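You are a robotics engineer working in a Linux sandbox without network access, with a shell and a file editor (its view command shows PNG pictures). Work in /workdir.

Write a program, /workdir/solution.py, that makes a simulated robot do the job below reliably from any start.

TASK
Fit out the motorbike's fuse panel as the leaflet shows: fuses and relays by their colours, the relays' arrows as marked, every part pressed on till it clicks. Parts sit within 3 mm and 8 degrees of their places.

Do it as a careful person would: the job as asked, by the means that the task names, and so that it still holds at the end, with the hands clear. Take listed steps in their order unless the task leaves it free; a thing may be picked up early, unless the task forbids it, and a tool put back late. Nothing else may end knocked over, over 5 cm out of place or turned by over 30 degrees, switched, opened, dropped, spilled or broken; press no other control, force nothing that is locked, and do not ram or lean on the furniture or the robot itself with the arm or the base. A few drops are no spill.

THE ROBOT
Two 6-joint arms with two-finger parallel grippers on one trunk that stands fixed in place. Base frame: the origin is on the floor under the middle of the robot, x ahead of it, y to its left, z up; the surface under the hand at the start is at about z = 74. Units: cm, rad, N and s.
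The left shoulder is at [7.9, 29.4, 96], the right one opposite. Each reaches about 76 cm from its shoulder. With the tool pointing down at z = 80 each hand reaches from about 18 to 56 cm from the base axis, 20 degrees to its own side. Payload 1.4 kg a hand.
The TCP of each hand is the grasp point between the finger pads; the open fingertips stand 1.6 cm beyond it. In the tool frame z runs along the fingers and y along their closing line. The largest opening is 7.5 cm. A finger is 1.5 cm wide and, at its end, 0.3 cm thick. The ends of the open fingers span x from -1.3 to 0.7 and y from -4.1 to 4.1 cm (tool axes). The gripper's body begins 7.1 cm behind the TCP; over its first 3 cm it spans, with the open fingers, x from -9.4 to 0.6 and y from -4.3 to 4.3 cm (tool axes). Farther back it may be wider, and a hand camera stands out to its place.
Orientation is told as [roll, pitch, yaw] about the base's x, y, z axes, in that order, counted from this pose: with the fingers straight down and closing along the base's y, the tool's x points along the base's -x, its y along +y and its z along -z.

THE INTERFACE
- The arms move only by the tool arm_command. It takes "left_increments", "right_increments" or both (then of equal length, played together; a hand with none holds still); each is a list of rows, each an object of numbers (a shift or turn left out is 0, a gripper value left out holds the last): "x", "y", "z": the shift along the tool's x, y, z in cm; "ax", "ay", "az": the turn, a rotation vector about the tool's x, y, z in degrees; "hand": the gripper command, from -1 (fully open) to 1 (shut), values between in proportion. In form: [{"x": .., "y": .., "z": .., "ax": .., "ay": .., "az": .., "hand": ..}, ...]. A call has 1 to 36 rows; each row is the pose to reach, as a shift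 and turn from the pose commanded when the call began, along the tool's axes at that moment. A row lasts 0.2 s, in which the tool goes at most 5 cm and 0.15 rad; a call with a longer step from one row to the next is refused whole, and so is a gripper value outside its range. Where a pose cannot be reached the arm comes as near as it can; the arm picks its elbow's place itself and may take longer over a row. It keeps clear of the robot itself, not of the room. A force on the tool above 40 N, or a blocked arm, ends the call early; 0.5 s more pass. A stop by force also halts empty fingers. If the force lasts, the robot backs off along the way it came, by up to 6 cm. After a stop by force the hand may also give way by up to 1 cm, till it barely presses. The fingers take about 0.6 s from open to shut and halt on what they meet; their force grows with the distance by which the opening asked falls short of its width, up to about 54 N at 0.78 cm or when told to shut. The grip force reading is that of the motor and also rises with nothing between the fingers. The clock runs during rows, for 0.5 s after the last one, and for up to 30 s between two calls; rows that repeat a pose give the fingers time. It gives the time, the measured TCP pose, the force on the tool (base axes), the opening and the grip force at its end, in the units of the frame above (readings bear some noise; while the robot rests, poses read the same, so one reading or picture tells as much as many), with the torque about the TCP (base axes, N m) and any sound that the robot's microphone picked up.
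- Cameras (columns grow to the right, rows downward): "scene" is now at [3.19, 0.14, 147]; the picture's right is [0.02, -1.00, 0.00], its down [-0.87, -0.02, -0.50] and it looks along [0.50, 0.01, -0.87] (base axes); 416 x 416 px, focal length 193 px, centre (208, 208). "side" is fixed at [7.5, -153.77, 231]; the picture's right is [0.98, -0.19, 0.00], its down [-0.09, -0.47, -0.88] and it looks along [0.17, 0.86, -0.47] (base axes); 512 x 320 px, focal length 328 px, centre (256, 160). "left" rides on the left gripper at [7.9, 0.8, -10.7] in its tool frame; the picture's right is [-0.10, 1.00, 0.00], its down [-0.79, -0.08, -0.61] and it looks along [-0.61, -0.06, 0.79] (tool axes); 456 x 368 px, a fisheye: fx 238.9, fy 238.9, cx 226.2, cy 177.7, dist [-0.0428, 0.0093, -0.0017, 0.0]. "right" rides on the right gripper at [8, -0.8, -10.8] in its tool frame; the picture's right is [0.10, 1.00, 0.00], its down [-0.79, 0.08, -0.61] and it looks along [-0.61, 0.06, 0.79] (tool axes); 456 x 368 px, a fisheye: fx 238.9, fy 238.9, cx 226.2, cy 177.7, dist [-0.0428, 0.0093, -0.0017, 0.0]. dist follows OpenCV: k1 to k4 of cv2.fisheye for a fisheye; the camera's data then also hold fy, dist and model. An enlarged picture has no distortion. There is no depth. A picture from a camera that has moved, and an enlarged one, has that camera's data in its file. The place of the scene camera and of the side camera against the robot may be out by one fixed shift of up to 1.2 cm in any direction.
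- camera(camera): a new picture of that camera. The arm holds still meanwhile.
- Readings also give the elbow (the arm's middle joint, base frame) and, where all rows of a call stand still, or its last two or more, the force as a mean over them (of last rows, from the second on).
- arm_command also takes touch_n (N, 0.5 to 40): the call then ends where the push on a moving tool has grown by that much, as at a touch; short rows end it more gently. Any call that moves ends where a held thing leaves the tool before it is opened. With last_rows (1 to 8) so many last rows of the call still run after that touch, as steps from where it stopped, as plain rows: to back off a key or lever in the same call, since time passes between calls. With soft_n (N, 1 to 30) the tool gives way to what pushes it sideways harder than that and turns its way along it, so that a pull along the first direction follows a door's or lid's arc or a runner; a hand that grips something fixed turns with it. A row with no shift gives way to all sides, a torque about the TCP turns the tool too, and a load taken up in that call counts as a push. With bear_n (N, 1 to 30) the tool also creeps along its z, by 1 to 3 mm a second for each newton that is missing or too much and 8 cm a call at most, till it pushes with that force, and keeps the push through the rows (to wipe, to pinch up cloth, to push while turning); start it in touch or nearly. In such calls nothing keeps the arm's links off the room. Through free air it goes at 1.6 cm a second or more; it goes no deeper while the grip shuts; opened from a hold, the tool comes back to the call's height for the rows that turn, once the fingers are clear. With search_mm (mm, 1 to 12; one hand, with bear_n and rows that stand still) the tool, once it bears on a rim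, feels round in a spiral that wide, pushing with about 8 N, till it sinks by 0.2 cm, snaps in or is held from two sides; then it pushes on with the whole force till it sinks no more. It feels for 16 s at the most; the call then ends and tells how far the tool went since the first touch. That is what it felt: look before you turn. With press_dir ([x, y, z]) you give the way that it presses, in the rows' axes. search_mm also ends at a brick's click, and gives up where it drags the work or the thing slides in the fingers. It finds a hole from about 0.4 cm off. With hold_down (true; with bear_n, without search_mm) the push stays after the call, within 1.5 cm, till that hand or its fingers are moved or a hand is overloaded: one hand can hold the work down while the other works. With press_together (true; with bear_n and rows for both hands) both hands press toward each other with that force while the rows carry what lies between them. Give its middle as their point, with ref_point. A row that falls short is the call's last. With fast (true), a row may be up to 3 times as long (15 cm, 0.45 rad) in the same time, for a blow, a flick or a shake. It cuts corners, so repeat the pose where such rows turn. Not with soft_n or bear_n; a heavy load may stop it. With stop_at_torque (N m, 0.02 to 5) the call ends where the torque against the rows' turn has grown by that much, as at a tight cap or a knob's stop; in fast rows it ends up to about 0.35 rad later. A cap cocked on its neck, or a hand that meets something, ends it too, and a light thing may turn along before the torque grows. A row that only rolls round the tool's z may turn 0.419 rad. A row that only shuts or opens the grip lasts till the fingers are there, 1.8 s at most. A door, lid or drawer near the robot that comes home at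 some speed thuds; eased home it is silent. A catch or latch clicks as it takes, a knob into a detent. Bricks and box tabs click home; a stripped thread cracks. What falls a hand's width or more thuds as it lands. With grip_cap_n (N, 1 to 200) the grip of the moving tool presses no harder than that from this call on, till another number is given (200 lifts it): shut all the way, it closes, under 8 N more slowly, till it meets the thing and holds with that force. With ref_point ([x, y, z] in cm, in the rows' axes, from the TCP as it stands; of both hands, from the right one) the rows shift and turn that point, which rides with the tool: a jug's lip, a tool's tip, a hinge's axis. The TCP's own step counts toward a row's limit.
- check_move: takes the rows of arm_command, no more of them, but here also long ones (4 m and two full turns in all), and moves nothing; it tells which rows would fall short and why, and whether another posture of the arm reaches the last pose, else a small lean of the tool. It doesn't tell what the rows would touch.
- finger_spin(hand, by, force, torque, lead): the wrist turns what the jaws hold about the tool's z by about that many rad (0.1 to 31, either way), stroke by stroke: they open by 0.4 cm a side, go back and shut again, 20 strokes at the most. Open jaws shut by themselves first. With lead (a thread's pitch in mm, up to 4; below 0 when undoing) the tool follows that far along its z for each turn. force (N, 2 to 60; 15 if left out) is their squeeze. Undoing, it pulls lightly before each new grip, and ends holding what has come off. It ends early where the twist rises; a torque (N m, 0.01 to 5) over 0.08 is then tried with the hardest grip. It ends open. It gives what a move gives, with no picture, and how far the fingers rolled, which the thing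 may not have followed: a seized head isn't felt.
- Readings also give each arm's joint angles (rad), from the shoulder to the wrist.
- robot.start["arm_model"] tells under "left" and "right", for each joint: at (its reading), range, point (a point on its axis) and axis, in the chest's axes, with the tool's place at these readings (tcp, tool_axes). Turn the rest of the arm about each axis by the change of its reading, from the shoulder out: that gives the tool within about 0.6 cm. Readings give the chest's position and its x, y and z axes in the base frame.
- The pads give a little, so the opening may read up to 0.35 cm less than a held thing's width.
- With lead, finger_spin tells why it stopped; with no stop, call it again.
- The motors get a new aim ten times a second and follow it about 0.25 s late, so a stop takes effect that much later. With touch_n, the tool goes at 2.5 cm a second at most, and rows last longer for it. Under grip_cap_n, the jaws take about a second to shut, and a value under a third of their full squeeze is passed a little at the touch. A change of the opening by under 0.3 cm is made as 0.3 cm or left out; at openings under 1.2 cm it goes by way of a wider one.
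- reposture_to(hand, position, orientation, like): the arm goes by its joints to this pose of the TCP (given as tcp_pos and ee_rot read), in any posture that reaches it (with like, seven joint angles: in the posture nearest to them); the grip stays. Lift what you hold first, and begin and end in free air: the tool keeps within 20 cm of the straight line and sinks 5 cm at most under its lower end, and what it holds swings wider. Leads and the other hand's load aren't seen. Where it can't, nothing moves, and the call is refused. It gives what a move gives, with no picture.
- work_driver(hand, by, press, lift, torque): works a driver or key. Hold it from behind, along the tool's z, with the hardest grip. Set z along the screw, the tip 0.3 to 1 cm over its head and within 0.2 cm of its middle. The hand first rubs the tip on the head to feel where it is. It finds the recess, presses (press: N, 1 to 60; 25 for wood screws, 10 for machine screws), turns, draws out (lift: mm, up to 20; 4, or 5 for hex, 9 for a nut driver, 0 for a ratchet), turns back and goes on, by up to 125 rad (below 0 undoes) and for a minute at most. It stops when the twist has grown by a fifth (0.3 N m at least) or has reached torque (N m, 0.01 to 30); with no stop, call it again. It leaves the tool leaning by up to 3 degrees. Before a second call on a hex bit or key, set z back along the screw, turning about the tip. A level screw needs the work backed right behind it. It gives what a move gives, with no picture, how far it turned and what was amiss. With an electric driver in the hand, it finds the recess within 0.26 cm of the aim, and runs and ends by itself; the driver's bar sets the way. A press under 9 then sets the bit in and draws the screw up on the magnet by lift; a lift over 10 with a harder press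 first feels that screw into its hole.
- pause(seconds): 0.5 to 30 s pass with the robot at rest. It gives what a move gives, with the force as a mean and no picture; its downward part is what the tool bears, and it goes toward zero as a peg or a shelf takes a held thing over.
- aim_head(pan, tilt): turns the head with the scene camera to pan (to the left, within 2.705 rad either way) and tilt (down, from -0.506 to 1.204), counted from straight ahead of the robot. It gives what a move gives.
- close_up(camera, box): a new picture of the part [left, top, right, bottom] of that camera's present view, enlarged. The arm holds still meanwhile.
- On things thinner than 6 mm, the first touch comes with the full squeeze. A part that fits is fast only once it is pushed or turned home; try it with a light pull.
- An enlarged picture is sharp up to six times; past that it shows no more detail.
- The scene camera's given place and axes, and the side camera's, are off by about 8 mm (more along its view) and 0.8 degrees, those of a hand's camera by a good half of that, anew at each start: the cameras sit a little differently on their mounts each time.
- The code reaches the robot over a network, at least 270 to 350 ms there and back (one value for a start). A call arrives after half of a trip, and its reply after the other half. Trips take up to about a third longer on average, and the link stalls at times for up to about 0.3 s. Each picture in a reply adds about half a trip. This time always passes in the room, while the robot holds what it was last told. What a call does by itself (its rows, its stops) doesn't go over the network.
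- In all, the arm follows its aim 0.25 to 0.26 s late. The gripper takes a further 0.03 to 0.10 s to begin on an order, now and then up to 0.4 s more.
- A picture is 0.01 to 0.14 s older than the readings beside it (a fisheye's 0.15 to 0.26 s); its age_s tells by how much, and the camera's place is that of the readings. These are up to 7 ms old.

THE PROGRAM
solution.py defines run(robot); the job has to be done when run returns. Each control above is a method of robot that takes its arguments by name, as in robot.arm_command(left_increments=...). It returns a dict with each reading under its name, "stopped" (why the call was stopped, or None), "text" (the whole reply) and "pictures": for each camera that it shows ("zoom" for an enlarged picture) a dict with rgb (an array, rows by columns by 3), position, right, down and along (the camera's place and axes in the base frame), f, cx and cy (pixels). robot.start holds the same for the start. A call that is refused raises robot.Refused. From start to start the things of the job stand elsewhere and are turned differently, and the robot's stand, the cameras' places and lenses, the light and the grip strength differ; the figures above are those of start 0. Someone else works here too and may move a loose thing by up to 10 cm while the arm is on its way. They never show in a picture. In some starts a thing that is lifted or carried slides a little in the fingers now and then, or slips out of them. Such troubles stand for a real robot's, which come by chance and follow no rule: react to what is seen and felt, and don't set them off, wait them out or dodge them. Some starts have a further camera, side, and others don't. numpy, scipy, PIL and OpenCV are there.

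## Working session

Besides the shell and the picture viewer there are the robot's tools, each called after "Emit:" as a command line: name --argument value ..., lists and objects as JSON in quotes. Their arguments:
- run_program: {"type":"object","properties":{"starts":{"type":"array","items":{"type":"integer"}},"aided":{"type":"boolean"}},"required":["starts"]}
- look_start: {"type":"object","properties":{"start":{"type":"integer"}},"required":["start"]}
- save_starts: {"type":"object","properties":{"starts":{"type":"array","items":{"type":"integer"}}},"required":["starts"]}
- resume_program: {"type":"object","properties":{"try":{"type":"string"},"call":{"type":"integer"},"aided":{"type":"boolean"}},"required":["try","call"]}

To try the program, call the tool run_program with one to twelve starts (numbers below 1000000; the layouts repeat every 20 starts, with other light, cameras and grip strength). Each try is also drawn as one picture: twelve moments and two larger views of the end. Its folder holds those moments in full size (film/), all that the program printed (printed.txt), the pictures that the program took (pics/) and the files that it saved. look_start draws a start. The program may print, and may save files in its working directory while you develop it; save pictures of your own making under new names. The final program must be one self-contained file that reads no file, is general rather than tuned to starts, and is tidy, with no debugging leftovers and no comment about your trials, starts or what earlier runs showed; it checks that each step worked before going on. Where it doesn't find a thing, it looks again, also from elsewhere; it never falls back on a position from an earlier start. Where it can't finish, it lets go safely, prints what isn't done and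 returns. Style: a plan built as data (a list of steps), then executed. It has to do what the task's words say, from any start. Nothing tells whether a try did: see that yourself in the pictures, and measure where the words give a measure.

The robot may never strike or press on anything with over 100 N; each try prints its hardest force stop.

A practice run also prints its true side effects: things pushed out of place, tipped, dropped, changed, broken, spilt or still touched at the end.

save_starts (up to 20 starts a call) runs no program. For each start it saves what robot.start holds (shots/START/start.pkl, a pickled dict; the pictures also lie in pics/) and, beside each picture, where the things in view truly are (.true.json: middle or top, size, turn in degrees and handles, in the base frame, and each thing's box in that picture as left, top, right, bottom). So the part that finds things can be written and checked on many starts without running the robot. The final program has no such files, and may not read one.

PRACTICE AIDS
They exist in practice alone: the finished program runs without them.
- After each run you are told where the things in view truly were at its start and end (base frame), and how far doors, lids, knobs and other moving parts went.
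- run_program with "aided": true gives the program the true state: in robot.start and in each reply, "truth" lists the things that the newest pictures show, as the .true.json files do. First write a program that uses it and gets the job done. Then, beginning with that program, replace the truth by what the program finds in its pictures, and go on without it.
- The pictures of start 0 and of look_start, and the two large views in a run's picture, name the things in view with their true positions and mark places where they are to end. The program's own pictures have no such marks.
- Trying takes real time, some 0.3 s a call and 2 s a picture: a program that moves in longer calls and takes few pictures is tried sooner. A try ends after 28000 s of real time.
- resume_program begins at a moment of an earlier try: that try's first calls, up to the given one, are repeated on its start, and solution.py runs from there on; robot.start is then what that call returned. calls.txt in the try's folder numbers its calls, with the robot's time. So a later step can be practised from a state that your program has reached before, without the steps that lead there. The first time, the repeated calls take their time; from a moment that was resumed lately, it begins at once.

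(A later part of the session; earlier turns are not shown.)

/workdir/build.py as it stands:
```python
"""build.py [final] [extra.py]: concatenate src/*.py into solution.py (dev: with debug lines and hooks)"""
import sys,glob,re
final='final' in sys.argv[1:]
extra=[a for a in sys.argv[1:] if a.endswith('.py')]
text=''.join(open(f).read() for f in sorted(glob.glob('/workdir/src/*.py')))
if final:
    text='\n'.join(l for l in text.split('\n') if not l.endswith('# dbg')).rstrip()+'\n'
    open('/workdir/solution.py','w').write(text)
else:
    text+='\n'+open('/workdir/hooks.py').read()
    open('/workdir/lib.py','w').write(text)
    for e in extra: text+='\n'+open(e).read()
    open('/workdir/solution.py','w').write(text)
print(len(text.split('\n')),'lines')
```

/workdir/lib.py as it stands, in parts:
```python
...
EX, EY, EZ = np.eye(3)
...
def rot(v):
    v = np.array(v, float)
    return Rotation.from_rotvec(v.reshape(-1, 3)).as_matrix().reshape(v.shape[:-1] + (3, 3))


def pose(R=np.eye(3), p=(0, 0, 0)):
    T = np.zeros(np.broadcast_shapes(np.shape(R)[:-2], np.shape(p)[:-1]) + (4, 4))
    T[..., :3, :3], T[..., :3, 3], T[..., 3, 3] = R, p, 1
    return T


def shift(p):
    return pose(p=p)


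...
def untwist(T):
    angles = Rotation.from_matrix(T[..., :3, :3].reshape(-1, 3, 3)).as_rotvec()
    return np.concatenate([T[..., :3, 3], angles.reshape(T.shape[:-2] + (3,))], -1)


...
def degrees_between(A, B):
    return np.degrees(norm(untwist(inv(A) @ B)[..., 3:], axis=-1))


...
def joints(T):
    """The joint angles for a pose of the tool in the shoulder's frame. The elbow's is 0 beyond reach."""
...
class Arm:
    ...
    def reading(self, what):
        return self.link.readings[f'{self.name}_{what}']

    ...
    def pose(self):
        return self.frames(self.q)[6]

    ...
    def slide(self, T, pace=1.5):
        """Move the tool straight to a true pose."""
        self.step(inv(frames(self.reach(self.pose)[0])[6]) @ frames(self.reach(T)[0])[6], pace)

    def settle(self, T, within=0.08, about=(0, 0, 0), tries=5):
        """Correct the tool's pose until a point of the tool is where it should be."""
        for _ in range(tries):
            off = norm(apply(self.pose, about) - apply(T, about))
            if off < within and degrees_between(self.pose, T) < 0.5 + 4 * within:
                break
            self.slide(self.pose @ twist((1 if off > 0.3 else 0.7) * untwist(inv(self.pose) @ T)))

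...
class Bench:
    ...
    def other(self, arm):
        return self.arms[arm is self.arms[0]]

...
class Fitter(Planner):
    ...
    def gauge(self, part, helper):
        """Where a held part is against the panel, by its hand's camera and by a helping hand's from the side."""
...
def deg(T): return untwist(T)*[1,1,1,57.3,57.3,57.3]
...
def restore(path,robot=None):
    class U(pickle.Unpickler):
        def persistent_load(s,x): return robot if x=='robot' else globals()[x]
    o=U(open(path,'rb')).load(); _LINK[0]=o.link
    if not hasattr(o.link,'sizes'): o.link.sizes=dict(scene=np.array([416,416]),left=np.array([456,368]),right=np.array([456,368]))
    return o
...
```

Emit:
resume_program --try "015_start23" --call 139

```text
start 23: the program crashed; ended at 290 s after 14 calls; force stops 0; side effects: w fuse blue is still touched; picture: runs/021_start23/film.png
truly, at the start (base frame, cm): yellow blade fuse middle [37.3, 39.3, 74.3], turned 106.0 degrees; red blade fuse middle [28.7, 38.5, 74.3], turned -104.0 degrees; blue blade fuse middle [26.5, 27.6, 74.3], turned 59.0 degrees; green blade fuse middle [36.6, 14.2, 74.3], turned 159.0 degrees; white relay middle [56.4, 27.1, 75.4], turned 43.0 degrees; blue relay middle [42.9, 35.9, 75.4], turned 164.0 degrees; flasher can middle [23.6, 5.4, 75.5], turned 75.0 degrees; red ignition unit middle [32.4, 4.7, 75.2], turned -111.0 degrees; clear fuse lid middle [31.3, -7.4, 75.2], turned 55.0 degrees; orange blade fuse middle [31.5, 22.0, 76.3], turned -90.0 degrees; fuse stand middle [31.5, 22.0, 75.0], turned -90.0 degrees; flasher stand middle [46.0, -7.5, 75.2], turned -90.0 degrees; relay stand middle [42.7, 31.0, 75.2], turned -101.0 degrees; float chamber lid middle [53.7, 46.2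, 77.2], turned -90.0 degrees; brass float middle [60.2, 41.5, 77.8], turned -90.0 degrees
truly, at the end (base frame, cm): yellow blade fuse middle [37.3, 39.3, 74.3], turned 106.0 degrees; red blade fuse middle [28.7, 38.5, 74.3], turned -104.0 degrees; blue blade fuse middle [42.3, 18.3, 78.9], turned 87.0 degrees; green blade fuse middle [36.6, 14.2, 74.3], turned 159.0 degrees; white relay middle [56.4, 27.1, 75.4], turned 43.0 degrees; blue relay middle [42.9, 35.9, 75.4], turned 164.0 degrees; flasher can middle [23.6, 5.4, 75.5], turned 75.0 degrees; red ignition unit middle [32.4, 4.7, 75.2], turned -111.0 degrees; clear fuse lid middle [31.3, -7.4, 75.2], turned 55.0 degrees; orange blade fuse middle [31.5, 22.0, 76.3], turned -90.0 degrees; relay stand middle [42.7, 31.0, 75.2], turned -101.0 degrees; fuse stand middle [31.5, 22.0, 75.0], turned -90.0 degrees; float chamber lid middle [53.7, 46.2, 77.2], turned -90.0 degrees; brass float middle [60.2, 41.5, 77.8], turned -90.0 degrees; flasher stand middle [46.0, -7.5, 75.2], turned -90.0 degrees; carburettor parts board middle [60.5, 46.5, 77.0], turned -90.0 degrees
hover [-0.14 -0.08  0.84] [-0.76  0.44  0.09] [-2.3 -5.3  0. ] [ 0.02 -0.07  0.01] 
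8 [ 0.01 -0.07  0.32] [-0.28 -0.8   0.11] [-1.1  1.4  8.9] [-0.03  0.02  0.  ] 
[] None
15 [ 0.04 -0.08 -0.03] [-0.69 -2.01 -0.08] [-4.9  1.5 14.8] [-0.04  0.05 -0.02] 
[] None
20 [-0.1  -0.06 -0.24] [-0.7  -4.39 -0.5 ] [-5.7 -0.6 18.3] [-0.05 -0.06  0.04] 
[] None
25 [-0.37 -0.07 -0.52] [-0.47 -8.01 -1.68] [-3.9 -1.8 23. ] [-0.06 -0.18  0.13] 
[] None
30 [-0.99 -0.22 -1.18] [  0.61 -11.19  -2.75] [-2.9 -5.8 26.9] [-0.05  0.    0.35] 
[] None
30 [-1.22 -0.24 -1.47] [  2.88 -13.72  -3.66] [ 4.2 -2.1 26.8] [-0.28 -0.09  0.48] 
[] None
Traceback (most recent call last):
  File "solution.py", line 1905, in run
    print(b.gauge(part,b.other(arm))[:3,3]-seat[:3,3])
          ~~~~~~~^^^^^^^^^^^^^^^^^^^
  File "solution.py", line 1630, in gauge
    view, panel = self.socket(arm, part)
                  ~~~~~~~~~~~^^^^^^^^^^^
  File "solution.py", line 1623, in socket
    raise Trouble(f'the {arm.name} camera does not make out the socket')
<run_path>.Trouble: the right camera does not make out the socket
```

```bash
cd /workdir && cat > x_press.py <<'EOF'
def run(robot):
    b=restore('/workdir/runs/015_start23/ck_139_hover_blue_fuse.pkl',robot); part=b.parts['blue fuse']; arm=part.hand; b.link.heard=''
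    seat=min(part.seat@part.twins,key=lambda T:degrees_between(T,part.pose))
    home=seat@inv(b.gauge(part,b.other(arm)))@arm.pose
    arm.settle(shift((part.entry+0.1)*EZ)@home,0.06,part.belief.T[:3,3])
    data=[]
    def tell(tag):
        F,M=np.array(arm.reading('contact_force')),np.array(arm.reading('wrist_torque'))
        print(tag,(arm.pose-home)[:3,3],deg(arm.pose@inv(home))[3:],F,M,b.link.heard); data.append((joints(arm.command),arm.q,F,M))
    tell('hover')
    for n in range(22):
        F=np.array(arm.reading('contact_force'))
        off=untwist(home@inv(arm.pose))[3:]
        lateral=(home-arm.pose)[:2,3]*0.6 if F[2]<5 else 0.04*F[:2]
        T=arm.pose.copy(); T[:3,:3]=rot(0.5*off)@T[:3,:3]; T[:3,3]+=(*lateral,-0.25)
        arm.slide(T); tell(n)
        if b.clicked or arm.push>35: break
    pickle.dump(data,open('lag.pkl','wb'))
    print(b.gauge(part,b.other(arm))[:3,3]-seat[:3,3])
EOF
python3 build.py x_press.py
```

```text
1912 lines
```

Emit:
resume_program --try "015_start23" --call 139

```text
start 23: the program crashed; ended at 299 s after 27 calls; force stops 0; side effects: w fuse blue is still touched; picture: runs/022_start23/film.png
truly, at the start (base frame, cm): yellow blade fuse middle [37.3, 39.3, 74.3], turned 106.0 degrees; red blade fuse middle [28.7, 38.5, 74.3], turned -104.0 degrees; blue blade fuse middle [26.5, 27.6, 74.3], turned 59.0 degrees; green blade fuse middle [36.6, 14.2, 74.3], turned 159.0 degrees; white relay middle [56.4, 27.1, 75.4], turned 43.0 degrees; blue relay middle [42.9, 35.9, 75.4], turned 164.0 degrees; flasher can middle [23.6, 5.4, 75.5], turned 75.0 degrees; red ignition unit middle [32.4, 4.7, 75.2], turned -111.0 degrees; clear fuse lid middle [31.3, -7.4, 75.2], turned 55.0 degrees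; orange blade fuse middle [31.5, 22.0, 76.3], turned -90.0 degrees; fuse stand middle [31.5, 22.0, 75.0], turned -90.0 degrees; flasher stand middle [46.0, -7.5, 75.2], turned -90.0 degrees; relay stand middle [42.7, 31.0, 75.2], turned -101.0 degrees; float chamber lid middle [53.7, 46.2, 77.2], turned -90.0 degrees; brass float middle [60.2, 41.5, 77.8], turned -90.0 degrees
truly, at the end (base frame, cm): yellow blade fuse middle [37.3, 39.3, 74.3], turned 106.0 degrees; blue blade fuse middle [42.4, 18.3, 79.0], turned 90.0 degrees; green blade fuse middle [36.6, 14.2, 74.3], turned 159.0 degrees; white relay middle [56.4, 27.1, 75.4], turned 43.0 degrees; blue relay middle [42.9, 35.9, 75.4], turned 164.0 degrees; flasher can middle [23.6, 5.4, 75.5], turned 75.0 degrees; red ignition unit middle [32.4, 4.7, 75.2], turned -111.0 degrees; clear fuse lid middle [31.3, -7.4, 75.2], turned 55.0 degrees; relay stand middle [42.7, 31.0, 75.2], turned -101.0 degrees; orange blade fuse middle [31.5, 22.0, 76.3], turned -90.0 degrees; fuse stand middle [31.5, 22.0, 75.0], turned -90.0 degrees; float chamber lid middle [53.7, 46.2, 77.2], turned -90.0 degrees; brass float middle [60.2, 41.5, 77.8], turned -90.0 degrees; flasher stand middle [46.0, -7.5, 75.2], turned -90.0 degrees; jet needle middle [67.5, 40.3, 78.4], turned -90.0 degrees; carburettor parts board middle [60.5, 46.5, 77.0], turned -90.0 degrees
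0.22 -0.24 -0.17] [3.6 5.8 0. ] [ 0.01 -0.01  0.03] 
0 [ 0.04 -0.04  0.65] [ 0.22 -0.24 -0.17] [-1.4 -0.5  2.2] [-0.03  0.02  0.01] 
1 [ 0.05 -0.02  0.57] [-0.16 -0.01 -0.18] [-3.3 -5.3  4. ] [0. 0. 0.] 
2 [ 0.09 -0.05  0.44] [-0.07 -0.53 -0.34] [-0.5  2.4  7.5] [0.01 0.04 0.02] 
3 [ 0.07 -0.02  0.36] [-0.52 -0.42 -0.1 ] [-5.2 -5.7  7.5] [0.03 0.02 0.  ] 
4 [ 0.06 -0.04  0.34] [-0.14 -0.93 -0.26] [-2.4 -0.7  7.4] [-0.02 -0.03  0.03] 
5 [ 0.05 -0.04  0.22] [ 0.06 -1.04 -0.11] [-2.2  2.3 10.1] [-0.04 -0.01 -0.01] 
6 [ 0.07 -0.06  0.17] [ 0.06 -0.64 -0.11] [-5.7 -5.2 11. ] [-0.01 -0.02 -0.03] 
7 [ 0.03 -0.06  0.04] [ 0.3  -0.92 -0.04] [-5.2 -5.6 11.8] [-0.05 -0.06  0.01] 
8 [-0.03 -0.1   0.02] [ 0.83 -1.2  -0.14] [-3.1 -2.3 10.9] [-0.08 -0.02  0.  ] 
9 [-0.05 -0.1  -0.02] [ 0.63 -1.2  -0.23] [-4.5 -4.2 12.6] [ 0.   -0.04  0.02] 
10 [-0.01 -0.13 -0.04] [ 0.51 -1.09 -0.3 ] [-1.9  0.8 15.6] [-0.02 -0.02  0.06] 
11 [-0.02 -0.11 -0.14] [ 0.35 -0.92 -0.28] [-5.  -4.4 14.1] [-0.01 -0.15  0.  ] 
12 [-0.03 -0.14 -0.15] [ 0.63 -1.15 -0.35] [-2.7  0.7 16.7] [-0.03 -0.12  0.03] 
13 [-0.05 -0.15 -0.16] [ 0.35 -1.03 -0.34] [-5.4 -3.8 17.5] [-0.04 -0.12 -0.01] 
14 [-0.11 -0.19 -0.19] [ 0.71 -1.2  -0.26] [-2.3 -0.4 18.8] [-0.01 -0.1   0.06] 
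15 [-0.09 -0.19 -0.24] [ 0.23 -0.92 -0.23] [-4.8 -4.1 20.2] [ 0.   -0.16  0.01] 
16 [-0.12 -0.22 -0.29] [ 0.43 -1.09 -0.26] [-2.6 -0.8 22.3] [ 0.03 -0.13  0.06] 
17 [-0.13 -0.25 -0.32] [ 0.14 -0.92 -0.2 ] [-4.1 -2.6 20.1] [-0.06 -0.2   0.01] 
18 [-0.14 -0.29 -0.38] [ 0.35 -1.03 -0.23] [-6.  -2.3 22.7] [ 0.03 -0.28 -0.05] 
19 [-0.23 -0.41 -0.52] [ 0.22 -0.81 -0.18] [-4.5 -2.2 22.3] [-0.04 -0.27  0.01] 
20 [-0.3  -0.43 -0.61] [ 0.31 -0.92 -0.1 ] [-2.9 -1.4 25.4] [ 0.01 -0.19  0.02] 
21 [-0.3  -0.46 -0.68] [ 0.22 -0.81 -0.12] [-3.  -1.3 25.6] [ 0.   -0.18 -0.01] 
Traceback (most recent call last):
  File "solution.py", line 1911, in run
    print(b.gauge(part,b.other(arm))[:3,3]-seat[:3,3])
          ~~~~~~~^^^^^^^^^^^^^^^^^^^
  File "solution.py", line 1630, in gauge
    view, panel = self.socket(arm, part)
                  ~~~~~~~~~~~^^^^^^^^^^^
  File "solution.py", line 1623, in socket
    raise Trouble(f'the {arm.name} camera does not make out the socket')
<run_path>.Trouble: the right camera does not make out the socket
```

```bash
cd /workdir && sed -i 's/for n in range(22):/for n in range(30):/; s/(\*lateral,-0.25)/(*lateral,-0.45 if 5<F[2]<30 else -0.25)/; s/arm.push>35/arm.push>38/; s/^    print(b.gauge.*/    print(arm.width)/; s/        arm.slide(T); tell(n)/        with contextlib.suppress(Trouble): arm.slide(T)\n        tell(n)/' x_press.py && python3 build.py x_press.py
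```

```text
1913 lines
```

Emit:
resume_program --try "015_start23" --call 139

```text
start 23: the program ran to its end; ended at 296 s after 24 calls; force stops 0; side effects: w fuse blue is still touched; picture: runs/023_start23/film.png
truly, at the start (base frame, cm): yellow blade fuse middle [37.3, 39.3, 74.3], turned 106.0 degrees; red blade fuse middle [28.7, 38.5, 74.3], turned -104.0 degrees; blue blade fuse middle [26.5, 27.6, 74.3], turned 59.0 degrees; green blade fuse middle [36.6, 14.2, 74.3], turned 159.0 degrees; white relay middle [56.4, 27.1, 75.4], turned 43.0 degrees; blue relay middle [42.9, 35.9, 75.4], turned 164.0 degrees; flasher can middle [23.6, 5.4, 75.5], turned 75.0 degrees; red ignition unit middle [32.4, 4.7, 75.2], turned -111.0 degrees; clear fuse lid middle [31.3, -7.4, 75.2], turned 55.0 degrees; orange blade fuse middle [31.5, 22.0, 76.3], turned -90.0 degrees; fuse stand middle [31.5, 22.0, 75.0], turned -90.0 degrees; flasher stand middle [46.0, -7.5, 75.2], turned -90.0 degrees; relay stand middle [42.7, 31.0, 75.2], turned -101.0 degrees; float chamber lid middle [53.7, 46.2, 77.2], turned -90.0 degrees; brass float middle [60.2, 41.5, 77.8], turned -90.0 degrees
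truly, at the end (base frame, cm): yellow blade fuse middle [37.3, 39.3, 74.3], turned 106.0 degrees; blue blade fuse middle [42.4, 18.3, 78.7], turned 89.0 degrees; green blade fuse middle [36.6, 14.2, 74.3], turned 159.0 degrees; white relay middle [56.4, 27.1, 75.4], turned 43.0 degrees; blue relay middle [42.9, 35.9, 75.4], turned 164.0 degrees; flasher can middle [23.6, 5.4, 75.5], turned 75.0 degrees; red ignition unit middle [32.4, 4.7, 75.2], turned -111.0 degrees; clear fuse lid middle [31.3, -7.4, 75.2], turned 55.0 degrees; relay stand middle [42.7, 31.0, 75.2], turned -101.0 degrees; orange blade fuse middle [31.5, 22.0, 76.3], turned -90.0 degrees; fuse stand middle [31.5, 22.0, 75.0], turned -90.0 degrees; float chamber lid middle [53.7, 46.2, 77.2], turned -90.0 degrees; brass float middle [60.2, 41.5, 77.8], turned -90.0 degrees; flasher stand middle [46.0, -7.5, 75.2], turned -90.0 degrees; jet needle middle [67.5, 40.3, 78.4], turned -90.0 degrees; carburettor parts board middle [60.5, 46.5, 77.0], turned -90.0 degrees
hover [-0.01  0.05  0.7 ] [ 0.12  0.27 -0.01] [-1.9 -4.9 -0.4] [ 0.02 -0.04  0.  ] 
0 [0.04 0.03 0.55] [ 0.01 -0.24 -0.26] [0.7 0.5 2.5] [ 0.05 -0.01  0.02] 
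1 [0.05 0.01 0.54] [-0.07 -0.41 -0.23] [1.  3.5 3.4] [-0.01  0.04  0.01] 
2 [ 0.11 -0.06  0.45] [-0.07 -0.53 -0.  ] [0.3 4.6 5.8] [ 0.02  0.02 -0.02] 
3 [ 0.12 -0.04  0.31] [-0.57 -0.37  0.15] [-5.  -5.   8.1] [ 0.03  0.03 -0.06] 
4 [ 0.11 -0.05  0.17] [-0.42 -1.16  0.02] [-2.3  1.8 12.1] [-0.08  0.06  0.02] 
5 [ 0.06 -0.08  0.03] [-0.21 -1.44 -0.12] [-3.9  1.4 14.6] [-0.09 -0.01  0.02] 
6 [ 0.03 -0.07 -0.06] [-0.41 -1.33 -0.04] [-5.3 -0.4 16.9] [-0.08  0.02 -0.03] 
7 [ 0.07 -0.12 -0.12] [-0.58 -1.34 -0.26] [-6.1 -1.  19.9] [-0.1  -0.08  0.01] 
8 [ 0.01 -0.06 -0.21] [-0.53 -1.56 -0.16] [-8.  -5.3 20.1] [-0.05 -0.11 -0.01] 
9 [-0.01 -0.13 -0.27] [ 0.08 -1.84 -0.41] [-6.8 -3.5 24.8] [-0.09 -0.06  0.05] 
10 [-0.07 -0.19 -0.39] [ 0.52 -2.   -0.37] [-7.  -4.2 26.5] [-0.06 -0.13  0.04] 
11 [-0.16 -0.28 -0.54] [ 0.28 -1.83 -0.55] [-6.2 -3.6 26.2] [-0.09 -0.21  0.07] 
12 [-0.19 -0.36 -0.74] [ 0.28 -1.72 -0.44] [-7.1 -5.3 28. ] [-0.03 -0.25 -0.01] 
13 [-0.21 -0.43 -1.  ] [ 0.27 -1.6  -0.55] [-7.1 -3.2 27.6] [-0.13 -0.28 -0.01] 
14 [-0.29 -0.53 -1.17] [ 0.79 -1.72 -0.36] [-6.1 -2.  27.9] [-0.11 -0.28 -0.03] 
15 [-0.33 -0.52 -1.31] [ 0.55 -1.55 -0.43] [-8.  -4.7 30.2] [-0.01 -0.4  -0.05] 
16 [-0.43 -0.6  -1.61] [ 1.08 -1.21 -0.3 ] [-4.8 -4.8 27.8] [-0.02 -0.18 -0.05] heard: snap
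0.39
```

```bash
cd /workdir && ls && wc -l src/* && cat build.py hooks.py ed.py lg.sh
```

```text
__pycache__
build.py
cover0.txt
dev.py
e1.py
ed.py
hooks.py
kin.py
lg.sh
lib.py
mont.py
mv.py
offline.py
p_fric.py
p_fric2.py
pics
runs
shots
solution.py
src
start0
t_all.py
t_cal.py
t_cal2.py
t_fing.py
t_fing2.py
t_fuse.py
t_panel.py
t_parts.py
t_plan.py
t_seen.py
t_survey.py
t_why.py
t_z.py
truth.py
vis.py
x_cal.py
x_fric.py
x_order.py
x_phys.py
x_press.py
x_see.py
x_tip.py
   91 src/a_geom.py
  116 src/b_shape.py
  257 src/c_vision.py
  113 src/d_models.py
  246 src/e_arm.py
  110 src/f_parts.py
  144 src/g_bench.py
  221 src/h_survey.py
  168 src/i_plan.py
  320 src/j_skills.py
   29 src/k_run.py
 1815 total
"""build.py [final] [extra.py]: concatenate src/*.py into solution.py (dev: with debug lines and hooks)"""
import sys,glob,re
final='final' in sys.argv[1:]
extra=[a for a in sys.argv[1:] if a.endswith('.py')]
text=''.join(open(f).read() for f in sorted(glob.glob('/workdir/src/*.py')))
if final:
    text='\n'.join(l for l in text.split('\n') if not l.endswith('# dbg')).rstrip()+'\n'
    open('/workdir/solution.py','w').write(text)
else:
    text+='\n'+open('/workdir/hooks.py').read()
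    open('/workdir/lib.py','w').write(text)
    for e in extra: text+='\n'+open(e).read()
    open('/workdir/solution.py','w').write(text)
print(len(text.split('\n')),'lines')
# ======== dev hooks
import pickle, time, os, sys
np.set_printoptions(precision=2, suppress=True, linewidth=170)
VERBOSE=False; _T0=time.time(); _N=[0]; _LINK=[None]
def deg(T): return untwist(T)*[1,1,1,57.3,57.3,57.3]
def log(*a):
    L=_LINK[0]
    a=[round(float(x),2) if isinstance(x,(float,np.floating)) else x for x in a]
    print('[%4.0f %3d t%4.0f]'%(time.time()-_T0,getattr(L,'n',0),L.readings.get('t',0) if L else 0),*a,flush=True,file=sys.stdout if os.getcwd()=='/workdir' else open('log.txt','a'))
def draw(v,things,scale=1.0,gamma=0.7,spacing=5):
    im=(255*(np.clip(v.rgb[...,::-1],0,255)/255.)**gamma).astype(np.uint8); im=cv2.resize(im,None,fx=scale,fy=scale,interpolation=cv2.INTER_CUBIC)
    for sh,TT in things:
        o=Outline(v,sh,TT,spacing)
        if len(o.u)<1: continue
        o.measure(5); s=o.match(np.zeros(len(o.u)),1.5)[2]
        for u,k in zip(o.u,s): cv2.circle(im,tuple(int(round(((a+.5)*scale-.5)*8)) for a in u),7,(0,255,0) if k>.35 else (255,0,255),-1,cv2.LINE_AA,3)
    return im
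def show(tag,v,*things,**more):
    _N[0]+=1; name='d%03d_%s'%(_N[0],tag.replace(' ','_'))
    if _LINK[0] is None or os.getcwd()=='/workdir': return
    im=draw(v,things); cv2.putText(im,name,(2,12),0,0.45,(0,255,255),1); cv2.imwrite(name+'.jpg',im)
    pk=lambda L:[(s.solids,T) for s,T in L]
    pickle.dump(dict(rgb=np.clip(v.rgb+.5,0,255).astype(np.uint8),f=v.f,c=v.c,camera=v.camera,screens=pk(v.screens),things=pk(things),**more),open(name+'.pkl','wb'))
def unshow(f):
    d=pickle.load(open(f,'rb')); v=View.__new__(View); up=lambda L:[(Shape(s),T) for s,T in L]
    v.rgb=d['rgb'].astype(np.float32); v.f=d['f']; v.c=d['c']; v.camera=d['camera']; v.screens=up(d['screens']); v.size=np.array(v.rgb.shape[1::-1]); v.d=d
    return v,up(d['things'])
_init,_call=Link.__init__,Link.call
def _i(self,robot): _init(self,robot); _LINK[0]=self; self.n=0
def _c(self,control,**k):
    self.n+=1; r=_call(self,control,**k)
    if r.get('stopped'): log('STOPPED',r['stopped'])
    extra=[l for l in r['text'].split('\n') if not re.match(r'(t:|left_|right_|chest|head pan|(left|right) joints allow)',l)]
    if extra and control!='close_up': log('TEXT',control,' | '.join(extra)[:400])
    return r
import re
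Link.__init__,Link.call=_i,_c

def _pack(o):
    import io
    class P(pickle.Pickler):
        def persistent_id(s,x):
            if _LINK[0] is not None and x is _LINK[0].robot: return 'robot'
            if x is PANEL: return 'PANEL'
            if isinstance(x,type) and x.__name__ in('Shape','Arm','Link','Bench','Part','Belief','View','Planner','Surveyor','Grasps','Fitter') : return x.__name__
    f=io.BytesIO(); P(f).dump(o); return f.getvalue()
def checkpoint(o,tag):
    if os.getcwd()=='/workdir': return
    open('ck_%03d_%s.pkl'%(_LINK[0].n,tag.replace(' ','_')),'wb').write(_pack(o)); log('checkpoint',tag)
def restore(path,robot=None):
    class U(pickle.Unpickler):
        def persistent_load(s,x): return robot if x=='robot' else globals()[x]
    o=U(open(path,'rb')).load(); _LINK[0]=o.link
    if not hasattr(o.link,'sizes'): o.link.sizes=dict(scene=np.array([416,416]),left=np.array([456,368]),right=np.array([456,368]))
    return o
def true_parts(b,s):
    sys.path.insert(0,'/workdir'); from truth import truth
    T=truth(s%20); P=np.array([*np.array(T['fuse stand']['centre'][:2])+(14.3,-11.6),74])
    return {k:dict(t,at=np.array(t['centre'])-P) for k,t in T.items()}
def start_number(): return int(re.search(r'start(\d+)',os.getcwd()).group(1))

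def dev_run(b,steps):
    import traceback
    if 'STEPS' in globals(): b,steps=STEPS(b,steps)
    for what,skill,args in steps:
        log('=====',what)
        try: skill(b,*args)
        except Trouble as t:
            log('FAILED',what,t); print('FAILED',what,t)
            if skill is not Fitter.fit: return
            try: b.let_go()
            except Trouble as t: log('FAILED let go',t); return
        except Exception: log('CRASH',traceback.format_exc()); print('CRASH',what); return
        if what=='calibrate the right arm': checkpoint(b,'cal')
    b.let_go(); log('END')
def sub(p,a,b,n=1):
    p='/workdir/'+(p if '.' in p else [f for f in ('src/'+x for x in __import__('os').listdir('/workdir/src')) if f.startswith('src/'+p+'_')][0])
    s=open(p).read(); assert s.count(a)>=1,(p,a); open(p,'w').write(s.replace(a,b) if n==0 else s.replace(a,b,n))
def between(p,a,b,new):
    p='/workdir/'+(p if '.' in p else [f for f in ('src/'+x for x in __import__('os').listdir('/workdir/src')) if f.startswith('src/'+p+'_')][0])
    s=open(p).read(); i=s.index(a); j=s.index(b,i) if b else len(s); open(p,'w').write(s[:i]+new+s[j:])
#!/bin/bash
# lg.sh run start [pattern]
f=$(ls -d /workdir/runs/$1_start$2)/log.txt
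grep -E "${3:-.}" $f | sed -E 's/^\[ *[0-9]+ +([0-9]+) t *[0-9]+\]/\1/; s/  +/ /g; s/\[ /[/g; s/ \]/]/g; s/([ [-])0\./\1./g' | cut -c1-${W:-190}
```

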